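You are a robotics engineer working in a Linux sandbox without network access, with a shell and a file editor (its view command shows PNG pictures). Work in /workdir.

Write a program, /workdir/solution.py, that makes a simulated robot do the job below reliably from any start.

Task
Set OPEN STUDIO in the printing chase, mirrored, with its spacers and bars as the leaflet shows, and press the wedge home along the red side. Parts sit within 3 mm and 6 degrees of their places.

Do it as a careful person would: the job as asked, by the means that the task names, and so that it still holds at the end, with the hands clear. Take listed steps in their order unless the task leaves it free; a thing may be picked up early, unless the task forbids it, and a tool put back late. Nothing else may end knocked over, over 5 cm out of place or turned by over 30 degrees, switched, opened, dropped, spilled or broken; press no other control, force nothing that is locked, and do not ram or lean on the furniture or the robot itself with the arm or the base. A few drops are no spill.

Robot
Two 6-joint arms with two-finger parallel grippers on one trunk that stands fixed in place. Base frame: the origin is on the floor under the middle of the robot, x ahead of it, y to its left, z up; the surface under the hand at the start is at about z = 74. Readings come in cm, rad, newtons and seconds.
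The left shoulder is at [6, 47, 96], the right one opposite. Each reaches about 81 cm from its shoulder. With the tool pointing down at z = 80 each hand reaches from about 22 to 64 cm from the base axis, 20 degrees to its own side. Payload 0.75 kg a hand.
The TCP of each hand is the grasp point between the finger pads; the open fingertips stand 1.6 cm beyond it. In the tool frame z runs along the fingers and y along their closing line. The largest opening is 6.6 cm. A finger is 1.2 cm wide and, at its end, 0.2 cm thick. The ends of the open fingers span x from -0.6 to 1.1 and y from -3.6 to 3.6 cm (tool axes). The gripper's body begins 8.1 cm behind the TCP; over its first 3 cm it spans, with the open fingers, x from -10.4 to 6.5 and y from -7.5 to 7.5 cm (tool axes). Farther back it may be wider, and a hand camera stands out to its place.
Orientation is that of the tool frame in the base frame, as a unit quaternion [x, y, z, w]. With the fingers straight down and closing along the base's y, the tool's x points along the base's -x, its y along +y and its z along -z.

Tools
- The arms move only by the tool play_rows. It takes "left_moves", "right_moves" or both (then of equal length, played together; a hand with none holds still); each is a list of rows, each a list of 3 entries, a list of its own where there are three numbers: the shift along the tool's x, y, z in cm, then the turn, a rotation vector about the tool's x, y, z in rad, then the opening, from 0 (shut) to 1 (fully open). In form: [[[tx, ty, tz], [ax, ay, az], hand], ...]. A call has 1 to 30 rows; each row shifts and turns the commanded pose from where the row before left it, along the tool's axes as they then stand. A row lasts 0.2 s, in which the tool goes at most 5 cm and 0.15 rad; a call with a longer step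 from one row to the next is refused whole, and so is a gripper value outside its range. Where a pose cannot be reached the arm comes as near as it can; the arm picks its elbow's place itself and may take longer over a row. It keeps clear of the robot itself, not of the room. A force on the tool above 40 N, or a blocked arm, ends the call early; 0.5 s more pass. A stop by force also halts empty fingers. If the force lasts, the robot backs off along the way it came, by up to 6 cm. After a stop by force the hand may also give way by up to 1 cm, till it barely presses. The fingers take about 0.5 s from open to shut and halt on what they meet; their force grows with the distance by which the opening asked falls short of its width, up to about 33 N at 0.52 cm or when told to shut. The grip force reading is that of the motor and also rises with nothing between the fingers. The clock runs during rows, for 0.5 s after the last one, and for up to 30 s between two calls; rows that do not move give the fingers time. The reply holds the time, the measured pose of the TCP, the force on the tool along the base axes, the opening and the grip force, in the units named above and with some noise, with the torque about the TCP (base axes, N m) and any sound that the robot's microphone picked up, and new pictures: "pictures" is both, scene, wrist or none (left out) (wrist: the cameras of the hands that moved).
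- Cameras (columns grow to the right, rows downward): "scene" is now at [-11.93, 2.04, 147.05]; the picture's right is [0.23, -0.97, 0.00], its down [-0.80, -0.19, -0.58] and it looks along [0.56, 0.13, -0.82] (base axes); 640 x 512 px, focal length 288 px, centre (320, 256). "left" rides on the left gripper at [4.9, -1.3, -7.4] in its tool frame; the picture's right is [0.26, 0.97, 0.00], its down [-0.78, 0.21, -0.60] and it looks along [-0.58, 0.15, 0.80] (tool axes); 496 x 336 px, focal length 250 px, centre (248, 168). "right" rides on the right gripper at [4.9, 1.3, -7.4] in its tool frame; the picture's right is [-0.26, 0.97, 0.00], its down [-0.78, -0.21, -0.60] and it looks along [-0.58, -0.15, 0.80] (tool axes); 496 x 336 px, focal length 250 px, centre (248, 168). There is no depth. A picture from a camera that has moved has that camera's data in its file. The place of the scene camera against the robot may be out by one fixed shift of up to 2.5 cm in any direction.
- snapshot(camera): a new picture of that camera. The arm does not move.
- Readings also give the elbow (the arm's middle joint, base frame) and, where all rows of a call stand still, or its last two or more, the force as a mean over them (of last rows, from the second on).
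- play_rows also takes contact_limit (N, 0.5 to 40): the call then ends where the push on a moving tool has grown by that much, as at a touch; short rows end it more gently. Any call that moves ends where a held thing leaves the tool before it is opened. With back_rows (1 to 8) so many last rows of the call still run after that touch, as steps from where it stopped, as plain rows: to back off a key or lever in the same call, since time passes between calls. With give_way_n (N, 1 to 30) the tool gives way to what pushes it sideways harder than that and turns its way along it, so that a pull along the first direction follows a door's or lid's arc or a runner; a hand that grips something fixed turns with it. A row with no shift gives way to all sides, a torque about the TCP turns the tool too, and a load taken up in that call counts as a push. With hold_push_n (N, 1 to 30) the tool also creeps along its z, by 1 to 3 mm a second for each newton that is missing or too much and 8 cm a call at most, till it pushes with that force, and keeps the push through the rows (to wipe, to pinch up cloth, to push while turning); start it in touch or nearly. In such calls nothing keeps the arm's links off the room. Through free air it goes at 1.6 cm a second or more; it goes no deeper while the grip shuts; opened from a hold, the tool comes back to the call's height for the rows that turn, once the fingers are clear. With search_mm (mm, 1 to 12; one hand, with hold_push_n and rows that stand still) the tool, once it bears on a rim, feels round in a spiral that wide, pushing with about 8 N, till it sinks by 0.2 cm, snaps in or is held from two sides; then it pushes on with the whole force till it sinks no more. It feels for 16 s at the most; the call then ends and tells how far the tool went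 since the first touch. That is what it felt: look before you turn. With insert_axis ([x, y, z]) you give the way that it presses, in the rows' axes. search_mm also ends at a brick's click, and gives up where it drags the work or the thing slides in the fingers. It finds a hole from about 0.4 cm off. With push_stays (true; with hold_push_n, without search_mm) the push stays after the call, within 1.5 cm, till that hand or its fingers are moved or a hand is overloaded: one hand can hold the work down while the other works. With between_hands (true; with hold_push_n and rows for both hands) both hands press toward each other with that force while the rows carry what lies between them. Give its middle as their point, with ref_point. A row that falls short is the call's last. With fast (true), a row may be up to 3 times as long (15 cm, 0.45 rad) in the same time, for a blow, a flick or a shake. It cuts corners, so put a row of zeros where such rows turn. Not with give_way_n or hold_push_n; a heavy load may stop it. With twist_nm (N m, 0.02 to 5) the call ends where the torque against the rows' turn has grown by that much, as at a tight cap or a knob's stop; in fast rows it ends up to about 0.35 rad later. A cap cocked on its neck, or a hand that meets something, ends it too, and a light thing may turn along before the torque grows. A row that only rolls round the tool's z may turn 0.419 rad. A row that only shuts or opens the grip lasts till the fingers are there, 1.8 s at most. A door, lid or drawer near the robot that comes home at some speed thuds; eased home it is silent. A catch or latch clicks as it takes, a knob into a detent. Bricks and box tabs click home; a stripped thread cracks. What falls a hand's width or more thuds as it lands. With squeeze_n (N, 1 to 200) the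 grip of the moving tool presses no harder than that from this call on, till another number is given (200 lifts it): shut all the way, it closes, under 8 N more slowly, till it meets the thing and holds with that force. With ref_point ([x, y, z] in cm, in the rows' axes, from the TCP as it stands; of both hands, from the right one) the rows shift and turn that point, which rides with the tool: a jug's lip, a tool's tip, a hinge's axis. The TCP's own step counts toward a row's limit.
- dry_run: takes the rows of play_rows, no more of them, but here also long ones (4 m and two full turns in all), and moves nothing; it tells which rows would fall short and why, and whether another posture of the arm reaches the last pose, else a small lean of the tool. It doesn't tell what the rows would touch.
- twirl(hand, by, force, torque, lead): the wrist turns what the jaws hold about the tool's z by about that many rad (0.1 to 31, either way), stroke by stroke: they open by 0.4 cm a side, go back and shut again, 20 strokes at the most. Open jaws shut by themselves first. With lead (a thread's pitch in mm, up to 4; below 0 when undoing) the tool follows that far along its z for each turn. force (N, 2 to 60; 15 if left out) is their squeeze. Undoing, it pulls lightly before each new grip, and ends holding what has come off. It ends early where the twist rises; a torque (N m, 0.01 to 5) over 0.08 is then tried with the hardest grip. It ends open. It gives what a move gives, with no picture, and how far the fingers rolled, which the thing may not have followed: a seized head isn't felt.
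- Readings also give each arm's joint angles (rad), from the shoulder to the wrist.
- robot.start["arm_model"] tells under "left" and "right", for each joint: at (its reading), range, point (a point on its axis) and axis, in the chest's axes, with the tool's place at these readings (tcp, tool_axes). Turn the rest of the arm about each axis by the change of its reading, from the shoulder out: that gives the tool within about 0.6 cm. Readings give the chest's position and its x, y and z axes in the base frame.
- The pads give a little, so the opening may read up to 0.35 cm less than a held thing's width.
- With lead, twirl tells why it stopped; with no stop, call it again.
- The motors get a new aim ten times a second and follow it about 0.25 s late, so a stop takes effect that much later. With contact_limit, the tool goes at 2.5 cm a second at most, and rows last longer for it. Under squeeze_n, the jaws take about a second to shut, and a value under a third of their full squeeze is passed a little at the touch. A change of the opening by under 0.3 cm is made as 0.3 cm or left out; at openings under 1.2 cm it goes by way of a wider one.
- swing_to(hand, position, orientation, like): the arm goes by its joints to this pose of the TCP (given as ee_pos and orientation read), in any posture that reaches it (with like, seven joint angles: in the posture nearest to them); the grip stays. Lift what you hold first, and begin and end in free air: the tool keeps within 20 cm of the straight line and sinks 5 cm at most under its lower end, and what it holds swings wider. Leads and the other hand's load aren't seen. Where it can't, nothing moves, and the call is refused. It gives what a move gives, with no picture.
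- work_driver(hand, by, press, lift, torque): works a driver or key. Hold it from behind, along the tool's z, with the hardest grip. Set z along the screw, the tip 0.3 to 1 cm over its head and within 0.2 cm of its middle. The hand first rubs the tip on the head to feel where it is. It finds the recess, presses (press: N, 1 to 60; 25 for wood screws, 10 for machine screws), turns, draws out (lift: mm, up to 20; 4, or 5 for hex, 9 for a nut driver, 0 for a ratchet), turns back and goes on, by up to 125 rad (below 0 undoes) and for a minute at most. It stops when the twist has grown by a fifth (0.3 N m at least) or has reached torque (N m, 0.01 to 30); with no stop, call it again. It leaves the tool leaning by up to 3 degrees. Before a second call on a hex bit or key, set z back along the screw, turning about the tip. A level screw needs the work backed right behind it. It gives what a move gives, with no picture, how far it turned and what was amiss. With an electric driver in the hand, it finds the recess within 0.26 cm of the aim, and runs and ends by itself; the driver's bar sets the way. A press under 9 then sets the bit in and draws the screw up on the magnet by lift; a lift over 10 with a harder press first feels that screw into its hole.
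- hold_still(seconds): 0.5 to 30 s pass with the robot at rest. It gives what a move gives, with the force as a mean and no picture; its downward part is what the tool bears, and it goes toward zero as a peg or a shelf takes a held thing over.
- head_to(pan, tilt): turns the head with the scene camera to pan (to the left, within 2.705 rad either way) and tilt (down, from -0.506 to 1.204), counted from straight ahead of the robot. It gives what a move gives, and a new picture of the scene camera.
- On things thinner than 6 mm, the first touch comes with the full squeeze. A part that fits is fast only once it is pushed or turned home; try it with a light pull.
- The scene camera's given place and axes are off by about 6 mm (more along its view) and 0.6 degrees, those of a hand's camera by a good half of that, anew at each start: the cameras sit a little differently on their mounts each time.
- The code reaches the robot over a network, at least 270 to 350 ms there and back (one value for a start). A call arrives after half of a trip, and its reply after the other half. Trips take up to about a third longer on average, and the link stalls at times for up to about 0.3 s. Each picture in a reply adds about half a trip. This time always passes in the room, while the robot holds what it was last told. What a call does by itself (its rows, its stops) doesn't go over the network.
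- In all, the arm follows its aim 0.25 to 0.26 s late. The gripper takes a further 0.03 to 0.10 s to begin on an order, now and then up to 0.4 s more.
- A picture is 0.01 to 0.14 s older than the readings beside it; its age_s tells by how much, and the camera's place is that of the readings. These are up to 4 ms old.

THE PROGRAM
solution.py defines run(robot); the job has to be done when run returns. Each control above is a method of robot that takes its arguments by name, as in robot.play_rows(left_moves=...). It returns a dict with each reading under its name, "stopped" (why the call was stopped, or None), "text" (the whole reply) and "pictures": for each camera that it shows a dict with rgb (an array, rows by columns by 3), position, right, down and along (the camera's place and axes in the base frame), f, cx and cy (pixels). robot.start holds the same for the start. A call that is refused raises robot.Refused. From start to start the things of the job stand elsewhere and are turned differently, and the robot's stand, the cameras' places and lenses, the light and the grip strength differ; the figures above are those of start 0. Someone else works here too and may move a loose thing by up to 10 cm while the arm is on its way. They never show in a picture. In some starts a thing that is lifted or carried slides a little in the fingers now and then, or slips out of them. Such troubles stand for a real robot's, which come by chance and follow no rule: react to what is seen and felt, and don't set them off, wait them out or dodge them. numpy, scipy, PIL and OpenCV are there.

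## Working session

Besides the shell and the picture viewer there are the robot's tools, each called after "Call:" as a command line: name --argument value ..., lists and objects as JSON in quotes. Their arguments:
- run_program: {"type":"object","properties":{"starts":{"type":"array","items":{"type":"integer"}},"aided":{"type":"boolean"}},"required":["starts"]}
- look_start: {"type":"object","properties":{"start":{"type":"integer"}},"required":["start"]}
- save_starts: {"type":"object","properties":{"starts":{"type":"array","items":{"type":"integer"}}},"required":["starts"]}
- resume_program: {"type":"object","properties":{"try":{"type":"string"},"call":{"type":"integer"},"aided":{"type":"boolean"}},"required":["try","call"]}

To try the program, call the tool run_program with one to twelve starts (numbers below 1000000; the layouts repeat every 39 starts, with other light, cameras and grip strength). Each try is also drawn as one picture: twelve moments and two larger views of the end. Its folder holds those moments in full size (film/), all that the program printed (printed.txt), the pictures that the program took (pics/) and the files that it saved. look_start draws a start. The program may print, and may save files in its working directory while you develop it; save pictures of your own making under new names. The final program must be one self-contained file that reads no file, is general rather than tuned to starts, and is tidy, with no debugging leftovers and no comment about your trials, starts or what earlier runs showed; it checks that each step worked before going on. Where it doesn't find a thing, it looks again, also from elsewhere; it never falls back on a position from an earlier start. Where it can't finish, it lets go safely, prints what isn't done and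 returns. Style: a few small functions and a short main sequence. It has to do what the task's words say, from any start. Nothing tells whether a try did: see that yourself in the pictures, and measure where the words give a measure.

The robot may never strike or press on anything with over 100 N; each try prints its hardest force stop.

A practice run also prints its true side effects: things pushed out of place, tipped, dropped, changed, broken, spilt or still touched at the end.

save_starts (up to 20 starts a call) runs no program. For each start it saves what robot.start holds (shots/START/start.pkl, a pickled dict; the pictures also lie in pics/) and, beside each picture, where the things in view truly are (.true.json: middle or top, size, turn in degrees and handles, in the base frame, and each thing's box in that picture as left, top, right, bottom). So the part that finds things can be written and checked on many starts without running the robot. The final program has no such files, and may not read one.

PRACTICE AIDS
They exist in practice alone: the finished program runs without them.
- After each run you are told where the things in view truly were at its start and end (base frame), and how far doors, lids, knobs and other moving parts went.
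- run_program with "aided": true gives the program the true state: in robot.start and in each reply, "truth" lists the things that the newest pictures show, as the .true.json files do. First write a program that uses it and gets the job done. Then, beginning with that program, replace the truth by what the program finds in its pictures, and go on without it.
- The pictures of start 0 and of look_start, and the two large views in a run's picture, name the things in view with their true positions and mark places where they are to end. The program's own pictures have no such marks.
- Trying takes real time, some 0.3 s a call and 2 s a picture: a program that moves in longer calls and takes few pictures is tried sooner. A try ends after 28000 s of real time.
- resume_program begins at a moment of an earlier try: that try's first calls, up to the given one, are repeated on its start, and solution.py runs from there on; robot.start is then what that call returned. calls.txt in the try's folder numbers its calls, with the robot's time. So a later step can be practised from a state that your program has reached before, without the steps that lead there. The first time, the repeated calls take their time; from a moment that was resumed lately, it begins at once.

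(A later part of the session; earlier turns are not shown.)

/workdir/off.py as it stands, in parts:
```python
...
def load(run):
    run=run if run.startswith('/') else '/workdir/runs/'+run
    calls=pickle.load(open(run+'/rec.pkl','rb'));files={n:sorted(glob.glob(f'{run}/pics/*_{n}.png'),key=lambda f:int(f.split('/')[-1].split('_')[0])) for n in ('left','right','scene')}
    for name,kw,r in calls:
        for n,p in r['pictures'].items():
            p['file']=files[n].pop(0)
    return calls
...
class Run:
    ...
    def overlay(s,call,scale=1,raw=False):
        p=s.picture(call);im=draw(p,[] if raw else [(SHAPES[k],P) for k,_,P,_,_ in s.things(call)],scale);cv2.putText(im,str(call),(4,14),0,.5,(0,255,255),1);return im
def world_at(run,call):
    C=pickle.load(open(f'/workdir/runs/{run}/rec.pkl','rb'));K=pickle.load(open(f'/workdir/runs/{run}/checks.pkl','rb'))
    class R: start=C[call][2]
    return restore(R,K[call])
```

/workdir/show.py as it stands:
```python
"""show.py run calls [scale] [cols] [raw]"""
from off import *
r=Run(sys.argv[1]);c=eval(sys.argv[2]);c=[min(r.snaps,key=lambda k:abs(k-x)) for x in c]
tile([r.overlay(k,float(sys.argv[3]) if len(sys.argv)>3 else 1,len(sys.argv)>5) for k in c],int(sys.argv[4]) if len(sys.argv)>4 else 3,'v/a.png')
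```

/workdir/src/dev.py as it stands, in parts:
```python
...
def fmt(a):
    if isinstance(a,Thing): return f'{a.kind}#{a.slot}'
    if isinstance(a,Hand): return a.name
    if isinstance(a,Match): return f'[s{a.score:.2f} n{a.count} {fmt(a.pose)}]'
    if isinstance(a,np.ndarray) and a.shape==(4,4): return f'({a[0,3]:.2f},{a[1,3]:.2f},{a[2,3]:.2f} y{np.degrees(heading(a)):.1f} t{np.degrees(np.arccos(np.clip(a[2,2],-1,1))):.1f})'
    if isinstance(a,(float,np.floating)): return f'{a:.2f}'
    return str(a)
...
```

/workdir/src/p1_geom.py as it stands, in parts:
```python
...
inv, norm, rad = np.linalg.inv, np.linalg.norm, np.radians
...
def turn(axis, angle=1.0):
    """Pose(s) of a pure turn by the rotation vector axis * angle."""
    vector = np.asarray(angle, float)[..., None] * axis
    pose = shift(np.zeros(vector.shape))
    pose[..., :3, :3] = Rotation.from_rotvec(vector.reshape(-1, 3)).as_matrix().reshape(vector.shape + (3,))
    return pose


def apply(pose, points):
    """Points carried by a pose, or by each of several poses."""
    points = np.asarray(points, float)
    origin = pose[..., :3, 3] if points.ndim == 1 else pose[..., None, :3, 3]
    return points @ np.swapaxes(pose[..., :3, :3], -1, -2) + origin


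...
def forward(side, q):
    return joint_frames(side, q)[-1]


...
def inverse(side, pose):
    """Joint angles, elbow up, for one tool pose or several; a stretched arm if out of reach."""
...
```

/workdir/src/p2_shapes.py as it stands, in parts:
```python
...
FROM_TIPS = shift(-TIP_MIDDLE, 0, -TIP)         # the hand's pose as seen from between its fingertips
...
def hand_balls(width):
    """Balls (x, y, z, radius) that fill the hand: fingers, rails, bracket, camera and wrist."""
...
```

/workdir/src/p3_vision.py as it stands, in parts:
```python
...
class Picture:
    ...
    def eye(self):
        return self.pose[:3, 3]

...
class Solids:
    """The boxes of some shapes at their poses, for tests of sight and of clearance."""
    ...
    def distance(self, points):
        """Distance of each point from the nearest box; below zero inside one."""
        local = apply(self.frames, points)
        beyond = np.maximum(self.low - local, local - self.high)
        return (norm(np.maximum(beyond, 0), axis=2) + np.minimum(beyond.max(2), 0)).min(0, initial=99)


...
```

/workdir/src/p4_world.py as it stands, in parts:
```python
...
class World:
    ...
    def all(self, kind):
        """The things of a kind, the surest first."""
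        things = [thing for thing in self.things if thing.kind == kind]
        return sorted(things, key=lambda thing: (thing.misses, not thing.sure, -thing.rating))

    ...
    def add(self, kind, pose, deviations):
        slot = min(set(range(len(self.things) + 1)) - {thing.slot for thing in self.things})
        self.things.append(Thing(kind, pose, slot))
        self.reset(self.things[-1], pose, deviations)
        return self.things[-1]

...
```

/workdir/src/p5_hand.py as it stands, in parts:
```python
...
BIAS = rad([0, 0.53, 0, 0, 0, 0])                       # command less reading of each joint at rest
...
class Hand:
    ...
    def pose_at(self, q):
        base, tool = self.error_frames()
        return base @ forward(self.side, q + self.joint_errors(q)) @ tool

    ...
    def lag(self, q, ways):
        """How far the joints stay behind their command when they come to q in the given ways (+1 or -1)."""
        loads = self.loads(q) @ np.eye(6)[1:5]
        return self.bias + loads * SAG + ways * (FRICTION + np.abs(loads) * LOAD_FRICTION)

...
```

```bash
cd /workdir && export OMP_NUM_THREADS=1 && cat > an58.py <<'E'
from off import *
R=Run('040_start38')
print([t for c in R.calls[:60] for t in c[2].get('truth') or [] if 'leaflet' in t['name']][0])
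w=world_at('040_start38',347);h=w.hands[0];L=w.all('leaflet')[0]
for c in (353,354,358):
    q=np.delete(R.calls[c][2]['left_joint angles'],2);P=h.pose_at(q);B=hand_balls(5.1);pts=apply(P,B[:,:3])
    d=Solids([(L.shape,L.pose)]).distance(pts)-B[:,3];k=np.argsort(d)[:3]
    print(c,fmt(P),P[:3,0],P[:3,2],[(B[i],pts[i],round(d[i],2)) for i in k])
a=cv2.imread('runs/040_start38/film/09_909s.png');print(a.shape)
a=cv2.resize(a[90:260,120:330],None,fx=4,fy=4,interpolation=cv2.INTER_CUBIC)
b=cv2.resize(R.overlay(11,1,True)[120:336,200:467],(840,680),interpolation=cv2.INTER_CUBIC)
cv2.imwrite('v/a.png',np.hstack([a,b]))
E
python3 an58.py
```

```text
Traceback (most recent call last):
  File "/workdir/an58.py", line 3, in <module>
    print([t for c in R.calls[:60] for t in c[2].get('truth') or [] if 'leaflet' in t['name']][0])
          ~~~~~~~~~~~~~~~~~~~~~~~~~~~~~~~~~~~~~~~~~~~~~~~~~~~~~~~~~~~~~~~~~~~~~~~~~~~~~~~~~~~~^^^
IndexError: list index out of range
```

View /workdir/v/a.png

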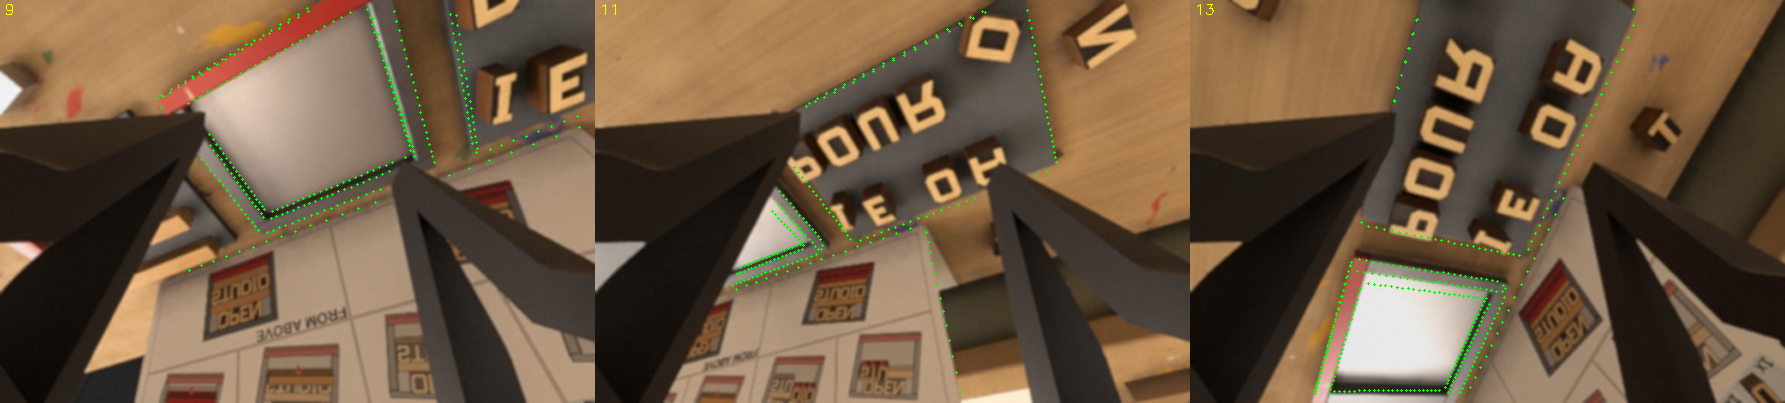

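```bash
cd /workdir && export OMP_NUM_THREADS=1 && sed -i 's/R.calls\[:60\]/R.calls/' an58.py && python3 an58.py
```

```text
{'name': 'forme leaflet', 'centre': [62.2, 2.0, 88.8], 'size': [42.0, 11.5, 29.6], 'yaw': -90.0, 'tilt': 0, 'foot_top_z': [74.0, 103.6]}
353 (61.24,31.25,78.55 y-103.9 t172.5) [-0.24 -0.96  0.13] [-0.03 -0.13 -0.99] [(array([ 5. , -1.8, -9.2,  2. ]), array([62.05, 27.18, 88.33]), np.float64(1.76)), (array([  5. ,  -1.8, -11.5,   2. ]), array([62.12, 27.47, 90.61]), np.float64(2.03)), (array([ 5. ,  0. , -9.2,  2. ]), array([60.3 , 27.61, 88.32]), np.float64(2.14))]
354 (61.75,31.21,77.93 y-104.1 t172.3) [-0.24 -0.96  0.13] [-0.02 -0.13 -0.99] [(array([ 5. , -1.8, -9.2,  2. ]), array([62.43, 27.18, 87.74]), np.float64(1.95)), (array([  5. ,  -1.8, -11.5,   2. ]), array([62.47, 27.49, 90.02]), np.float64(2.11)), (array([ 5. ,  0. , -9.2,  2. ]), array([60.69, 27.62, 87.71]), np.float64(2.15))]
358 (61.66,31.19,77.92 y-104.0 t172.5) [-0.24 -0.96  0.13] [-0.01 -0.13 -0.99] [(array([ 5. , -1.8, -9.2,  2. ]), array([62.27, 27.14, 87.73]), np.float64(1.88)), (array([  5. ,  -1.8, -11.5,   2. ]), array([62.29, 27.44, 90.01]), np.float64(2.03)), (array([ 5. ,  0. , -9.2,  2. ]), array([60.53, 27.57, 87.68]), np.float64(2.11))]
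(400, 640, 3)
```

View /workdir/v/a.png

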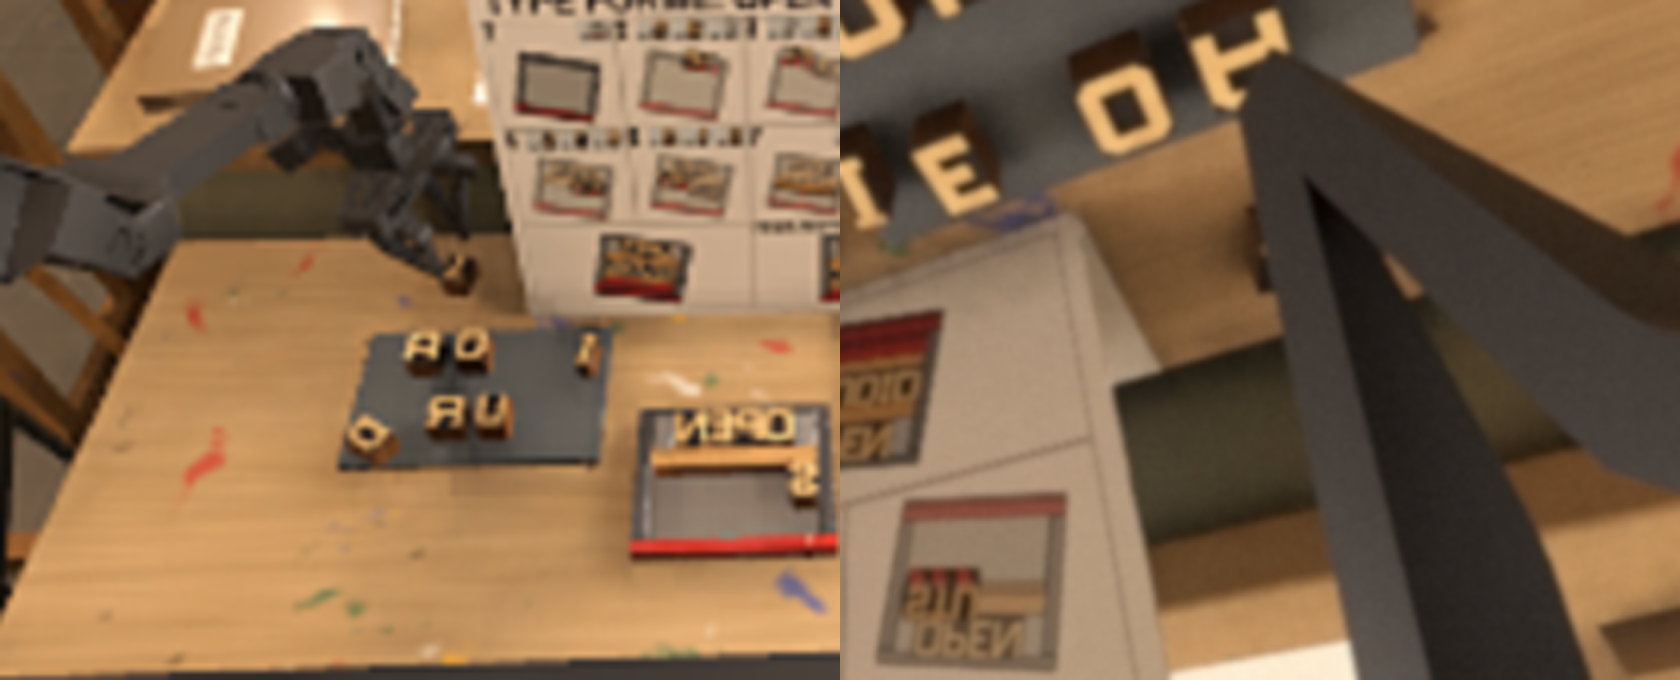

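```bash
cd /workdir && export OMP_NUM_THREADS=1 && cat > an59.py <<'E'
from off import *
run,k0,k1=sys.argv[1],int(sys.argv[2]),int(sys.argv[3])
C=pickle.load(open(f'runs/{run}/rec.pkl','rb'));w=world_at(run,k0)
P={h.name:forward(h.side,h.command) for h in w.hands};np.set_printoptions(precision=3)
print([np.degrees(h.bias) for h in w.hands])
for c in range(k0+1,k1+1):
    n,kw,r=C[c];h=w.hands['left_moves' not in kw]
    for t,a,_ in kw[h.name+'_moves']:
        S=np.eye(4);S[:3,:3]=turn(np.array(a,float))[:3,:3] if norm(a) else np.eye(3);S[:3,3]=t;P[h.name]=P[h.name]@S
    q=np.delete(r[h.name+'_joint angles'],2);cm=inverse(h.side,P[h.name])
    print(c,h.name[0],'q',q,'cmd-q',np.round(np.degrees(cm-q-h.lag(q,0)+h.bias-BIAS),1),fmt(h.pose_at(q)@inv(FROM_TIPS)),r[h.name+'_wrist_force'])
E
python3 an59.py 040_start38 347 372; grep 'T#' runs/040_start38/log.txt | grep -E '^ 3[56]'; cat src/p1_geom.py | sed -n 60,136p
```

```text
[array([ 0.167, -0.287,  0.45 , -0.058,  0.192,  0.181]), array([ 0.17 ,  0.32 , -0.001,  0.097,  0.005,  0.161])]
348 l q [0.396 0.628 1.393 0.117 1.119 1.408] cmd-q [ 0.  -1.3  0.3 -0.1  0.5  0.8] (50.26,26.14,82.27 y-118.4 t175.1) [9.1, -3.5, -2.3]
349 l q [0.234 0.998 0.803 0.161 1.328 1.503] cmd-q [-0.3  0.1  0.4 -0.3  0.1 -0. ] (61.13,30.62,79.20 y-104.2 t172.3) [-12.5, 3.0, 0.4]
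350 l q [0.234 1.    0.799 0.161 1.33  1.503] cmd-q [-0.3 -0.   0.6 -0.3  0.  -0. ] (61.17,30.61,79.20 y-104.3 t172.3) [-12.5, 2.0, 2.2]
351 l q [0.234 1.026 0.817 0.166 1.286 1.497] cmd-q [-0.3  0.4  0.7 -0.1  0.3 -0. ] (61.12,30.56,77.19 y-104.2 t172.1) [1.1, -1.1, 2.6]
352 l q [0.234 1.026 0.827 0.159 1.274 1.503] cmd-q [ 0.1 -0.7  0.6 -0.5  0.5  0.7] (61.12,30.72,76.88 y-103.9 t172.6) [10.8, -1.3, -1.5]
353 l q [0.234 1.026 0.822 0.159 1.281 1.503] cmd-q [ 0.1 -0.7  0.1 -0.5  0.4  0.3] (61.11,30.72,77.02 y-103.9 t172.5) [-5.3, 1.3, -0.9]
354 l q [0.232 1.049 0.798 0.162 1.269 1.497] cmd-q [-0.3  0.6  0.8  0.1 -0.1 -0.2] (61.64,30.66,76.40 y-104.1 t172.3) [-14.2, 3.5, 6.1]
355 l q [0.234 1.042 0.815 0.162 1.243 1.496] cmd-q [-0.1 -0.2  1.8 -0.2  0.6  0.3] (61.81,30.53,76.32 y-104.2 t172.3) [12.3, -3.4, 4.2]
356 l q [0.234 1.031 0.836 0.155 1.229 1.497] cmd-q [ 0.   0.   1.5 -0.3  0.7  0.7] (61.73,30.71,76.33 y-104.2 t172.6) [10.2, -2.6, 4.0]
357 l q [0.234 1.033 0.827 0.154 1.244 1.501] cmd-q [ 0.   0.9  1.3 -0.1  0.6  0.6] (61.64,30.73,76.47 y-104.0 t172.7) [1.2, -0.9, 7.0]
358 l q [0.234 1.037 0.822 0.159 1.25  1.499] cmd-q [ 0.   1.1  1.1 -0.2  0.7  0.4] (61.56,30.64,76.39 y-104.0 t172.5) [1.4, -0.3, 10.0]
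359 l q [0.234 1.025 0.85  0.159 1.218 1.497] cmd-q [ 0.   0.4  1.4 -0.2  0.9  0.4] (61.65,30.66,76.29 y-104.0 t172.4) [9.9, -3.2, 5.5]
360 l q [0.23  1.    0.817 0.166 1.332 1.506] cmd-q [-0.2 -1.  -0.7 -0.3  0.7  0.6] (60.67,30.85,78.69 y-103.6 t172.0) [0.6, -0.7, -3.2]
361 l q [0.232 1.011 0.803 0.155 1.335 1.506] cmd-q [ 0.2  0.2 -0.1 -0.   0.3 -0.2] (60.82,30.93,78.43 y-103.9 t172.6) [-10.7, 3.7, 1.2]
362 l q [0.232 1.011 0.803 0.155 1.333 1.506] cmd-q [ 0.2  0.2 -0.1 -0.   0.4 -0.2] (60.87,30.93,78.43 y-103.9 t172.6) [-10.7, 2.2, 0.7]
363 l q [0.232 1.038 0.808 0.162 1.306 1.497] cmd-q [-0.4  0.2  1.1  0.1 -0.4 -0.1] (60.78,30.83,76.75 y-104.1 t172.2) [-4.6, 0.8, 2.3]
364 l q [0.232 1.038 0.796 0.154 1.307 1.504] cmd-q [-0.  -0.4  0.3 -0.1 -0.1  0.5] (61.14,30.91,77.07 y-103.9 t172.7) [-9.1, 2.1, -0.3]
365 l q [0.23  1.045 0.803 0.164 1.269 1.491] cmd-q [-0.3  1.1  1.7  0.1 -0.1 -0. ] (61.60,30.75,76.50 y-104.3 t172.2) [-1.3, 0.0, 13.0]
366 l q [0.232 1.035 0.829 0.166 1.234 1.491] cmd-q [-0.1  0.3  1.7 -0.2  0.6  0.2] (61.74,30.59,76.34 y-104.2 t172.0) [10.7, -3.3, 6.7]
367 l q [0.232 1.033 0.831 0.162 1.234 1.491] cmd-q [-0.   1.5  0.8 -0.4  1.4  0.9] (61.73,30.67,76.38 y-104.3 t172.2) [-2.6, -0.4, 8.7]
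368 l q [0.232 1.038 0.82  0.161 1.246 1.494] cmd-q [-0.   1.4  1.5 -0.4  0.8  0.8] (61.71,30.69,76.40 y-104.2 t172.3) [-6.3, 0.1, 10.8]
369 l q [0.232 1.035 0.827 0.161 1.236 1.494] cmd-q [-0.   0.2  2.7 -0.1  0.   0.4] (61.77,30.68,76.38 y-104.2 t172.3) [9.4, -2.6, 9.6]
370 l q [0.232 1.031 0.838 0.162 1.223 1.494] cmd-q [-0.   0.3  2.6 -0.2  0.4  0.4] (61.80,30.67,76.30 y-104.1 t172.2) [10.9, -3.4, 7.9]
371 l q [0.232 1.018 0.81  0.164 1.333 1.511] cmd-q [-0.4 -1.6  0.  -0.1  0.5  0.3] (60.51,30.82,77.86 y-103.4 t172.0) [-0.6, -0.1, -1.9]
372 l q [0.232 1.018 0.799 0.162 1.335 1.51 ] cmd-q [-0.5 -1.8  0.5 -0.3  0.1 -0.5] (60.79,30.80,78.17 y-103.6 t172.2) [5.2, -1.9, -2.9]
 350 absorb T#5 [s0.83 n97 (61.07,30.93,75.15 y76.1 t0.1)] 0.98 0.27
 350 track T#5 [s0.83 n97 (61.07,30.93,75.15 y76.1 t0.1)] 0.98 1.00
 362 absorb T#5 [s0.84 n103 (61.09,30.99,75.14 y76.2 t0.2)] 0.99 3.08
 362 track T#5 [s0.84 n103 (61.09,30.99,75.14 y76.2 t0.2)] 0.99 1.00


def twist_between(start, end):
    """The twist that nudges one pose into the other."""
    spin = Rotation.from_matrix(end[:3, :3] @ start[:3, :3].T).as_rotvec()
    return np.r_[end[:3, 3] - start[:3, 3], spin]


def lever(offset):
    """Matrix that turns a twist about a point into the same twist about the point + offset."""
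    matrix = np.eye(6)
    matrix[:3, 3:] = np.cross(np.eye(3), offset).T
    return matrix


def heading(pose):
    return np.arctan2(pose[1, 0], pose[0, 0])


def grid(*axes):
    """All combinations of the given values, one in each row."""
    return np.array(list(itertools.product(*axes)), float)


# ---------------------------------------------------------------- kinematics

SIDES = {"left": -1, "right": 1}
UPPER_ARM, FOREARM, HAND_LENGTH = np.array([5.955, 0, 30.0]), 30.0, 19.98
JOINT_MIN = np.array([-2.9, -1.6, 0.55, -2.9, 0.3, -2.93])
JOINT_MAX = np.array([2.9, 1.14, 2.7, 2.9, 2.1, 2.93])
DOWN = turn(Y, np.pi)


def shoulder(side):
    return np.array([6.0, -47.0 * side, 96.0])


def joint_frames(side, q):
    """Frames of the six joints and of the tool for the joint angles q (one set or several)."""
    links = (shoulder(side), 0 * Z, UPPER_ARM, FOREARM * Z, 0 * Z, 0 * Z)
    frames = [np.eye(4)]
    for joint, (link, axis) in enumerate(zip(links, joint_axes(side))):
        frames.append(frames[-1] @ shift(link) @ turn(axis, q[..., joint]))
    return frames[1:] + [frames[-1] @ shift(HAND_LENGTH * Z)]


def joint_axes(side):
    return side * Z, Y, Y, side * Z, Y, side * Z


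def forward(side, q):
    return joint_frames(side, q)[-1]


def jacobian(side, q):
    """Twist of the tool for a unit change of each joint."""
    *frames, tool = joint_frames(side, q)
    axes = np.array([frame[:3, :3] @ axis for frame, axis in zip(frames, joint_axes(side))])
    return np.c_[np.cross(axes, [tool[:3, 3] - frame[:3, 3] for frame in frames]), axes].T


def inverse(side, pose):
    """Joint angles, elbow up, for one tool pose or several; a stretched arm if out of reach."""
    x, y, z = np.moveaxis(pose[..., :3, 3] - HAND_LENGTH * pose[..., :3, 2] - shoulder(side), -1, 0)
    upper, crank = norm(UPPER_ARM), np.arctan2(UPPER_ARM[0], UPPER_ARM[2])
    bend = np.arccos(np.clip((x * x + y * y + z * z - upper ** 2 - FOREARM ** 2) / (2 * upper * FOREARM), -1, 1))
    swing = np.arctan2(y, x)
    pitch = np.arctan2(np.hypot(x, y), z) - np.arctan2(FOREARM * np.sin(bend), upper + FOREARM * np.cos(bend))
    wrist = turn(Y, -pitch - bend) @ turn(Z, -swing) @ pose
    return np.stack([side * swing, pitch - crank, bend + crank,
                     side * np.arctan2(wrist[..., 1, 2], wrist[..., 0, 2]),
                     np.arccos(np.clip(wrist[..., 2, 2], -1, 1)),
                     side * np.arctan2(wrist[..., 2, 1], -wrist[..., 2, 0])], -1)


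def within_range(q, slack=0.0):
    return ((q > JOINT_MIN - slack) & (q < JOINT_MAX + slack)).all(-1)
```

```bash
cd /workdir && export OMP_NUM_THREADS=1 && grep -E 'wedge' runs/040_start32/log.txt | grep -v absorb | head -50 | cut -c1-120;  python3 show.py 040_start32 "[42,44,46,597,608,694]" 1.2 3; python3 - <<'E'
import pickle
C=pickle.load(open('/workdir/runs/040_start32/rec.pkl','rb'))
seen=set()
for k,c in enumerate(C[:730]):
    for t in c[2].get('truth') or []:
        if 'wedge' in t['name']:
            if str(t['centre']) not in seen: print(k,t); seen.add(str(t['centre']))
E
```

```text
  38 unfit wedge [s0.58 n91 (40.25,-20.15,75.82 y1.3 t166.4)] 0.71
  38 unfit wedge [s0.16 n72 (40.41,-18.81,75.97 y167.2 t173.7)] 0.29
  38 unfit wedge [s0.21 n37 (35.57,-21.14,75.83 y20.6 t6.7)] 0.26
  38 found wedge [s0.17 n62 (45.99,-22.65,74.49 y140.5 t1.8)] 0.23
  38 unfit wedge [s0.14 n43 (35.96,-21.87,75.56 y27.9 t3.5)] 0.20
  38 found wedge [s0.54 n57 (62.34,-10.02,75.47 y85.9 t178.2)] 0.19
  38 unfit wedge [s0.86 n75 (40.25,-19.61,75.52 y1.6 t94.5)] 0.93
  38 unfit wedge [s0.81 n61 (40.24,-19.65,75.60 y1.5 t89.9)] 0.90
  38 unfit wedge [s0.49 n56 (36.57,-19.72,75.51 y-178.5 t85.8)] 0.67
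  38 found wedge [s0.45 n67 (42.72,-19.59,75.65 y1.5 t89.2)] 0.60
  38 unfit wedge [s0.28 n56 (44.07,-14.50,75.53 y106.1 t87.6)] 0.28
  38 unfit wedge [s0.15 n61 (36.00,-21.12,75.01 y-159.1 t90.8)] 0.17
  42 unfit wedge [s0.62 n26 (40.14,-19.83,75.86 y1.5 t163.8)] 0.79
  42 unfit wedge [s0.59 n21 (40.15,-19.97,75.64 y0.5 t13.6)] 0.69
  42 unfit wedge [s0.57 n23 (46.40,-13.96,75.63 y88.6 t174.7)] 0.64
  42 unfit wedge [s0.63 n29 (61.26,-3.82,76.26 y101.1 t23.9)] 0.37
  42 unfit wedge [s0.81 n36 (40.11,-19.55,75.70 y-179.2 t85.3)] 0.91
  42 unfit wedge [s0.76 n28 (40.18,-19.61,76.14 y-178.3 t85.4)] 0.88
  42 unfit wedge [s0.63 n25 (44.87,-13.96,75.05 y95.5 t105.5)] 0.77
  42 unfit wedge [s0.40 n25 (45.37,-14.38,75.11 y91.2 t87.1)] 0.16
  44 unfit wedge [s0.68 n85 (38.72,-20.24,79.04 y-179.3 t23.6)] 0.84
  44 found wedge [s0.56 n93 (39.27,-20.00,77.45 y1.1 t28.9)] 0.78
  44 unfit wedge [s0.53 n68 (60.82,-3.29,76.48 y92.2 t7.9)] 0.35
  44 unfit wedge [s0.69 n38 (61.05,-10.55,75.46 y89.7 t10.4)] 0.33
  44 unfit wedge [s0.54 n87 (62.12,-4.47,75.53 y85.0 t16.2)] 0.33
  44 found wedge [s0.82 n100 (40.02,-19.63,75.55 y-178.9 t86.6)] 0.91
  44 unfit wedge [s0.82 n100 (40.03,-19.63,75.54 y-178.9 t86.5)] 0.91
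  44 unfit wedge [s0.22 n103 (39.23,-17.90,74.17 y27.5 t78.0)] 0.25
 114 track wedge#20 [s0.47 n21 (39.80,-19.86,75.66 y0.9 t38.1)] 0.73 0.00
 114 reread wedge#21 wedge [s0.71 n50 (40.07,-19.98,75.02 y1.3 t87.0)] 0.78 0.85 0.54
 114 track wedge#21 [s0.71 n50 (40.07,-19.98,75.02 y1.3 t87.0)] 0.85 0.00
 120 track wedge#21 [s0.66 n51 (40.08,-19.90,75.08 y1.0 t87.1)] 0.83 0.12
 120 track wedge#20 [s0.47 n25 (39.78,-19.92,75.90 y1.0 t37.6)] 0.73 0.00
 123 track wedge#21 [s0.59 n24 (40.10,-19.96,75.02 y1.8 t87.2)] 0.79 0.00
 133 track wedge#21 [s0.76 n67 (39.96,-19.91,75.20 y1.3 t86.6)] 0.88 0.38
 145 track wedge#21 [s0.80 n94 (40.12,-19.76,75.22 y0.7 t87.4)] 0.90 0.88
 145 track wedge#20 [s0.66 n64 (40.09,-19.60,75.32 y9.6 t22.6)] 0.81 1.00
 214 track wedge#21 [s1.00 n27 (40.03,-19.79,75.19 y0.8 t87.3)] 0.94 0.12
 214 track wedge#20 [s0.49 n54 (40.04,-19.28,75.66 y9.3 t24.9)] 0.29 0.38
 223 track wedge#21 [s0.90 n56 (40.06,-19.77,75.22 y0.9 t87.2)] 0.95 0.38
 223 track wedge#20 [s0.64 n60 (40.14,-20.02,75.06 y9.5 t41.0)] 0.36 0.62
 250 track wedge#21 [s1.00 n24 (40.08,-19.73,75.27 y1.4 t87.4)] 0.90 0.25
 250 track wedge#20 [s0.82 n22 (40.21,-20.44,74.52 y1.5 t11.0)] 0.88 0.12
 258 track wedge#21 [s0.81 n35 (40.01,-19.76,75.25 y1.5 t87.8)] 0.91 0.38
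 258 track wedge#20 [s0.99 n33 (40.22,-20.52,74.48 y1.3 t5.6)] 1.00 0.00
 272 track wedge#21 [s0.87 n43 (39.99,-19.78,75.19 y1.3 t88.5)] 0.93 0.38
 272 track wedge#20 [s0.46 n49 (40.12,-20.49,74.50 y1.7 t5.7)] 0.53 0.12
 285 track wedge#21 [s0.54 n37 (40.00,-19.74,75.17 y1.5 t88.1)] 0.77 0.00
 291 track wedge#21 [s0.76 n39 (40.03,-19.73,75.14 y1.4 t88.4)] 0.88 0.25
 293 track wedge#21 [s0.59 n25 (40.00,-19.77,75.21 y1.4 t88.1)] 0.80 0.00
0 {'name': 'locking wedge', 'centre': [39.6, -19.1, 75.2], 'size': [13.6, 1.4, 2.7], 'yaw': 2.0, 'tilt': 90, 'foot_top_z': [74.0, 76.3]}
603 {'name': 'locking wedge', 'centre': [39.3, -19.3, 75.2], 'size': [13.6, 1.4, 2.7], 'yaw': 2.0, 'tilt': 91, 'foot_top_z': [74.0, 76.3]}
604 {'name': 'locking wedge', 'centre': [39.2, -19.4, 75.1], 'size': [13.6, 1.4, 2.7], 'yaw': 3.0, 'tilt': 90, 'foot_top_z': [74.0, 76.3]}
619 {'name': 'locking wedge', 'centre': [39.0, -19.6, 75.1], 'size': [13.6, 1.4, 2.7], 'yaw': 3.0, 'tilt': 90, 'foot_top_z': [74.0, 76.3]}
620 {'name': 'locking wedge', 'centre': [38.9, -19.6, 75.1], 'size': [13.6, 1.4, 2.7], 'yaw': 3.0, 'tilt': 90, 'foot_top_z': [74.0, 76.3]}
634 {'name': 'locking wedge', 'centre': [38.7, -19.7, 75.1], 'size': [13.6, 1.4, 2.7], 'yaw': 4.0, 'tilt': 90, 'foot_top_z': [74.0, 76.3]}
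635 {'name': 'locking wedge', 'centre': [38.6, -19.8, 75.1], 'size': [13.6, 1.4, 2.7], 'yaw': 4.0, 'tilt': 90, 'foot_top_z': [74.0, 76.2]}
652 {'name': 'locking wedge', 'centre': [38.3, -20.0, 75.1], 'size': [13.6, 1.4, 2.7], 'yaw': 4.0, 'tilt': 90, 'foot_top_z': [74.0, 76.2]}
653 {'name': 'locking wedge', 'centre': [38.2, -20.1, 75.1], 'size': [13.6, 1.4, 2.7], 'yaw': 5.0, 'tilt': 90, 'foot_top_z': [74.0, 76.2]}
667 {'name': 'locking wedge', 'centre': [38.1, -20.3, 75.1], 'size': [13.6, 1.4, 2.7], 'yaw': 5.0, 'tilt': 90, 'foot_top_z': [74.0, 76.2]}
668 {'name': 'locking wedge', 'centre': [37.9, -20.3, 75.1], 'size': [13.6, 1.4, 2.7], 'yaw': 5.0, 'tilt': 90, 'foot_top_z': [74.0, 76.2]}
682 {'name': 'locking wedge', 'centre': [37.8, -20.5, 74.7], 'size': [13.6, 1.4, 2.7], 'yaw': 5.0, 'tilt': 90, 'foot_top_z': [74.0, 75.4]}
707 {'name': 'locking wedge', 'centre': [37.2, -21.5, 74.7], 'size': [13.6, 1.4, 2.7], 'yaw': 5.0, 'tilt': 90, 'foot_top_z': [74.0, 75.4]}
708 {'name': 'locking wedge', 'centre': [36.8, -22.6, 74.7], 'size': [13.6, 1.4, 2.7], 'yaw': 5.0, 'tilt': 90, 'foot_top_z': [74.0, 75.4]}
709 {'name': 'locking wedge', 'centre': [36.8, -22.7, 74.7], 'size': [13.6, 1.4, 2.7], 'yaw': 5.0, 'tilt': 90, 'foot_top_z': [74.0, 75.4]}
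723 {'name': 'locking wedge', 'centre': [36.7, -22.6, 78.1], 'size': [13.6, 1.4, 2.7], 'yaw': 5.0, 'tilt': 81, 'foot_top_z': [77.2, 79.0]}
724 {'name': 'locking wedge', 'centre': [34.1, -13.5, 78.3], 'size': [13.6, 1.4, 2.7], 'yaw': -130.0, 'tilt': 95, 'foot_top_z': [77.5, 79.2]}
725 {'name': 'locking wedge', 'centre': [34.1, -13.4, 78.3], 'size': [13.6, 1.4, 2.7], 'yaw': -130.0, 'tilt': 95, 'foot_top_z': [77.5, 79.2]}
726 {'name': 'locking wedge', 'centre': [34.0, -13.4, 75.4], 'size': [13.6, 1.4, 2.7], 'yaw': -130.0, 'tilt': 94, 'foot_top_z': [74.5, 76.2]}
727 {'name': 'locking wedge', 'centre': [34.0, -13.3, 74.8], 'size': [13.6, 1.4, 2.7], 'yaw': -130.0, 'tilt': 93, 'foot_top_z': [74.0, 75.6]}
728 {'name': 'locking wedge', 'centre': [34.0, -13.3, 74.7], 'size': [13.6, 1.4, 2.7], 'yaw': -130.0, 'tilt': 90, 'foot_top_z': [74.0, 75.4]}
```

View /workdir/v/a.png

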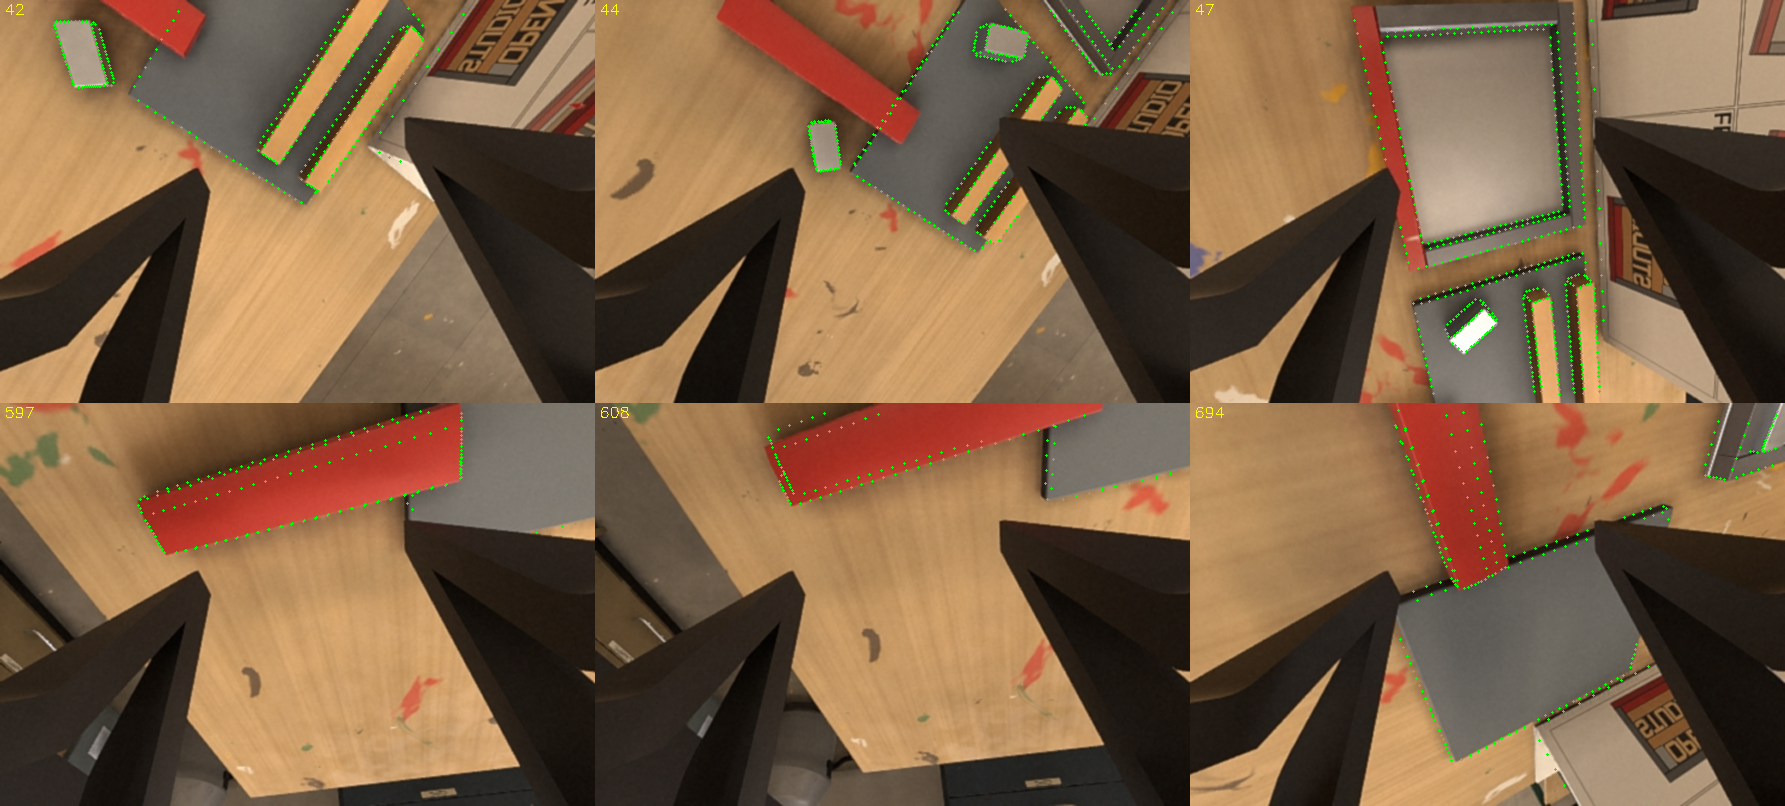

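```bash
cd /workdir && for s in 7 32 17 19; do echo == $s; awk '$1>540' runs/040_start$s/log.txt | grep -E 'shove|!chase|!cut|!heard' | cut -c1-110 | tail -32; done; grep -h -E '!press ' runs/040_*/log.txt | cut -c1-100; grep -h '!set I' runs/040_*/log.txt | cut -c1-130
```

```text
== 7
 583 !heard snap
 591 !chase (37.13,10.14,74.81 y-87.8 t0.2) (52.47,10.05,74.78 y-87.9 t0.2)
 598 shove [3.55 0.3  0.  ] [1.42 0.12 0.14] [-10.9, 11.6, 17.7]
 599 shove [8.58 1.97 0.  ] [2.01 0.67 0.21] [-17.0, 8.5, 15.2]
 600 shove [14.85  4.27  0.  ] [2.51 0.92 0.22] [-25.0, 4.5, 11.4]
 601 !cut short stopped in row 4 (left hand): the force on the tool passed its limit at 40 N (the readings are
 601 shove [15.51  3.49  0.  ] [ 0.26 -0.31  0.17] [0.5, 2.5, 0.3]
 606 !chase (41.75,10.90,74.78 y-88.5 t0.2) (52.47,10.05,74.78 y-87.9 t0.2)
 616 shove [ 1.25 -0.16  0.  ] [ 0.5  -0.06  0.42] [-5.7, 7.5, 8.5]
 617 shove [5.94 0.64 0.  ] [1.87 0.32 0.42] [-17.8, 14.6, 16.1]
 618 shove [11.52  4.02  0.  ] [2.23 1.35 0.41] [-20.2, 2.7, 8.5]
 619 shove [13.01  4.    0.  ] [ 0.6  -0.01  0.43] [-17.7, 4.2, 5.6]
 620 shove [11.15  1.79  0.  ] [-0.74 -0.88  0.39] [-16.0, 4.1, 6.7]
 621 shove [ 9.51 -0.32  0.  ] [-0.65 -0.84  0.38] [-15.8, 5.5, 2.7]
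 622 shove [ 9.85 -0.59  0.  ] [ 0.14 -0.11  0.36] [-14.7, 4.5, 2.6]
 623 shove [ 9.98 -0.31  0.  ] [0.05 0.11 0.18] [-13.7, 5.0, 2.6]
 628 !chase (52.20,11.24,74.78 y-87.3 t0.2) (52.47,10.05,74.78 y-87.9 t0.2)
== 32
 604 shove [ 0.75 -0.17  0.  ] [0.29 0.12 0.47] [4.9, 4.6, -3.6]
 619 shove [ 0.09 -0.3   0.  ] [ 0.04 -0.12  0.06] [5.6, 5.2, -0.5]
 620 shove [ 1.02 -0.18  0.  ] [0.37 0.05 0.48] [4.0, 5.0, -2.6]
 634 shove [ 0.39 -0.1   0.  ] [ 0.15 -0.04  0.14] [3.8, 5.3, -1.9]
 635 shove [0.89 0.07 0.  ] [0.2  0.07 0.33] [4.2, 4.4, -3.1]
 652 shove [ 0.16 -0.03  0.  ] [ 0.07 -0.01  0.15] [4.8, 5.8, -2.0]
 653 shove [0.74 0.11 0.  ] [0.23 0.06 0.3 ] [5.4, 4.1, -3.3]
 667 shove [-0.05 -0.02  0.  ] [-0.02 -0.01  0.27] [4.7, 4.7, -1.1]
 668 shove [0.44 0.24 0.  ] [0.2  0.1  0.39] [5.3, 3.9, -3.3]
 682 shove [0.76 0.41 0.  ] [0.3  0.17 0.4 ] [4.6, 3.9, -3.2]
 683 shove [1.16 0.6  0.  ] [0.16 0.07 0.25] [4.5, 4.1, -3.7]
 707 shove [ 0.22 -0.84  0.  ] [ 0.09 -0.34 -0.15] [5.8, 5.3, 0.3]
 708 shove [-0.19 -1.8   0.  ] [-0.17 -0.38 -0.24] [3.6, 5.9, 2.9]
 776 !heard snap
 784 !chase (37.21,3.24,74.80 y-90.5 t0.2) (52.55,3.59,74.79 y-90.6 t0.2)
 790 shove [ 2.52 -0.46  0.  ] [ 1.01 -0.18  0.41] [-8.4, 12.0, 11.9]
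 791 shove [7.76 0.14 0.  ] [2.1  0.24 0.46] [-15.9, 15.0, 12.5]
 792 shove [14.27  2.17  0.  ] [2.61 0.81 0.5 ] [-18.2, 4.7, 6.5]
 793 shove [ 5.92 -2.97  0.  ] [-3.34 -2.05  0.27] [-8.6, 4.5, 1.9]
 798 !chase (45.68,5.81,74.79 y-91.3 t0.2) (52.55,3.59,74.79 y-90.6 t0.2)
 806 shove [2.82 0.04 0.  ] [1.13 0.02 0.33] [-13.4, 15.8, 16.9]
 807 shove [6.86 1.62 0.  ] [1.62 0.63 0.32] [-16.8, 11.7, 14.2]
 808 !cut short stopped in row 4 (left hand): the force on the tool passed its limit at 40 N (the readings are
 808 shove [13.52  3.12  0.  ] [2.66 0.6  0.3 ] [2.5, -4.9, 2.7]
 814 !chase (45.87,5.69,74.79 y-91.9 t0.2) (52.55,3.59,74.79 y-90.6 t0.2)
 825 shove [ 2.85 -0.69  0.  ] [ 1.14 -0.27  0.25] [-15.6, 16.3, 18.2]
 826 shove [6.74 0.73 0.  ] [1.56 0.56 0.35] [-14.5, 10.6, 14.5]
 827 shove [12.98  2.92  0.  ] [2.5  0.88 0.31] [-26.6, 16.2, 16.7]
 828 shove [ 8.94 -1.08  0.  ] [-1.62 -1.6   0.35] [-16.1, 7.0, 4.7]
 829 shove [ 7.29 -2.87  0.  ] [-0.66 -0.72  0.33] [-12.1, 8.0, 5.2]
 830 shove [ 8.53 -2.81  0.  ] [0.5  0.02 0.34] [-17.7, 12.5, 6.8]
 835 !chase (51.97,5.62,74.79 y-89.5 t0.2) (52.55,3.59,74.79 y-90.6 t0.2)
== 17
 654 !heard snap
 662 !chase (37.10,4.34,74.82 y-89.6 t0.1) (51.87,4.20,74.79 y-90.1 t0.1)
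 670 shove [ 2.94 -0.11  0.  ] [ 1.17 -0.05  0.32] [-9.4, 10.9, 13.3]
 671 shove [7.82 0.88 0.  ] [1.95 0.4  0.36] [-13.2, 9.0, 10.9]
 672 shove [13.92  3.16  0.  ] [2.44 0.91 0.32] [-21.3, 9.1, 11.8]
 673 shove [ 8.59 -0.53  0.  ] [-2.13 -1.48  0.3 ] [-10.8, 2.7, 1.4]
 674 shove [ 6.15 -3.54  0.  ] [-0.98 -1.2   0.29] [-12.2, 10.3, 5.0]
 675 shove [ 6.81 -4.36  0.  ] [ 0.26 -0.33  0.35] [-13.7, 13.7, 7.5]
 676 shove [ 8.42 -3.21  0.  ] [0.64 0.46 0.28] [-11.2, 7.4, 3.0]
 677 shove [ 8.83 -3.14  0.  ] [0.17 0.03 0.15] [-11.2, 4.8, 2.4]
 678 shove [ 9.93 -2.    0.  ] [0.44 0.46 0.11] [-14.5, 6.9, 2.3]
 679 shove [ 9.54 -2.7   0.  ] [-0.15 -0.28  0.22] [-14.0, 8.1, 2.0]
 680 shove [11.07 -1.81  0.  ] [0.61 0.35 0.27] [-16.7, 7.8, 2.2]
 681 shove [10.   -2.39  0.  ] [-0.43 -0.23  0.14] [-6.4, -3.7, -2.4]
 686 !chase (52.03,6.17,74.79 y-89.4 t0.1) (51.87,4.20,74.79 y-90.1 t0.1)
== 19
 623 !heard snap
 631 !chase (37.05,9.37,74.80 y-90.2 t0.2) (51.95,9.15,74.77 y-90.4 t0.2)
 638 shove [3.34 0.01 0.  ] [1.34 0.   0.14] [-11.0, 11.0, 16.1]
 639 shove [8.32 1.65 0.  ] [1.99 0.66 0.09] [-16.1, 7.0, 15.2]
 640 shove [14.81  4.03  0.  ] [2.6  0.95 0.15] [-25.2, 6.7, 17.2]
 641 shove [13.16  2.52  0.  ] [-0.66 -0.6   0.15] [-14.1, -0.5, 3.1]
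 642 shove [11.21  0.28  0.  ] [-0.78 -0.9   0.15] [-15.9, 4.1, 4.9]
 643 shove [10.76 -1.14  0.  ] [-0.18 -0.57  0.18] [-15.6, 7.6, 6.4]
 644 shove [10.64 -1.46  0.  ] [-0.05 -0.13  0.13] [-13.9, 5.0, 2.7]
 645 shove [10.34 -1.69  0.  ] [-0.12 -0.09  0.21] [-14.1, 5.5, 2.2]
 646 shove [10.8  -1.92  0.  ] [ 0.18 -0.09  0.2 ] [-13.1, 5.9, 2.2]
 647 shove [10.66 -1.61  0.  ] [-0.06  0.13 -0.08] [-13.9, 5.7, 1.9]
 648 shove [10.72 -1.61  0.  ] [ 0.03 -0.   -0.  ] [-13.3, 5.0, 2.5]
 653 !chase (51.84,10.12,74.77 y-89.8 t0.2) (51.95,9.15,74.77 y-90.4 t0.2)
 660 !press 6 (0.07,-5.24,2.37 y180.0 t179.8) [-2.4, -4.5, 12.6]
 653 !press 6 (-0.06,-5.06,2.30 y-180.0 t179.9) [-2.5, 3.1, 12.2]
 654 !press 10 (-0.06,-5.08,2.26 y-179.9 t179.8) [-2.2, 2.7, 19.4]
 622 !press 6 (0.05,-5.09,2.50 y-179.9 t179.9) [-0.4, 1.3, 14.1]
 623 !press 10 (-0.00,-5.13,2.41 y-179.8 t179.8) [-0.9, 2.1, 18.9]
 608 !press 6 (0.14,-5.06,2.41 y179.9 t179.8) [0.3, -1.1, 11.2]
 609 !press 10 (0.18,-5.08,2.36 y179.9 t179.8) [0.2, -0.8, 15.2]
 596 !press 6 (0.01,-5.21,2.38 y180.0 t179.7) [-3.2, -7.9, 10.3]
 588 !press 6 (-0.05,-5.20,2.43 y-179.8 t179.9) [-2.8, 5.9, 11.8]
 589 !press 10 (-0.06,-5.21,2.35 y-179.8 t179.7) [-2.6, 4.3, 19.6]
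 590 !press 14 (-0.06,-5.21,2.30 y-179.8 t179.7) [-2.1, 3.8, 27.2]
 776 !press 6 (0.15,-5.09,2.24 y179.6 t179.7) [1.9, -3.8, 10.1]
 643 !press 6 (-0.13,-5.06,2.28 y180.0 t179.8) [-1.9, 2.1, 10.9]
 583 !press 6 (-0.13,-5.12,2.33 y179.9 t179.8) [-1.8, 2.9, 11.8]
 548 !set I#4 left 2.62 [-0.12 -0.76  0.06 -0.   -0.   -0.01] True true(-0.1,-0.8,0.1 y0 t0) ch[37.0, -6.7]-90
 551 !set I#13 left 2.00 [-0.14 -0.67  0.07 -0.    0.   -0.  ] True true(0.0,-0.7,0.1 y0 t0) ch[37.0, 4.2]-90
 498 !set I#9 left 1.50 [-0.11 -0.51  0.06 -0.   -0.   -0.01] True true(-0.1,-0.4,0.1 y0 t0) ch[36.9, 9.2]-90
 506 !set I#14 left 2.75 [-0.08 -0.52  0.07 -0.    0.   -0.  ] True true(-0.1,-0.4,0.1 y0 t0) ch[37.9, 4.2]-90
 483 !set I#7 left 1.50 [-0.15 -0.55  0.05 -0.   -0.   -0.01] True true(-0.1,-0.5,0.1 y0 t0) ch[36.6, 3.6]-91
 459 !set I#5 left 1.88 [-0.27 -0.88  0.05 -0.   -0.   -0.01] True true(-0.2,-0.8,0.1 y-1 t0) ch[36.5, 4.1]-89
 502 !set I#10 left 3.09 [-0.12 -0.6   0.06 -0.   -0.   -0.01] True true(-0.1,-0.7,0.1 y0 t0) ch[36.6, 3.9]-90
 510 !set I#4 left 4.86 [-0.19 -0.55  0.06 -0.    0.   -0.02] True true(-0.1,-0.5,0.1 y-1 t0) ch[37.3, 4.2]-90
 429 !set I#10 left 2.26 [-0.22 -0.56  0.06 -0.   -0.    0.  ] True true(-0.1,-0.5,0.1 y0 t0) ch[36.9, 9.3]-89
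 461 !set I#6 left 1.70 [-0.24 -0.44  0.06 -0.    0.    0.01] True true(-0.2,-0.4,0.1 y1 t0) ch[36.6, 10.2]-88
```

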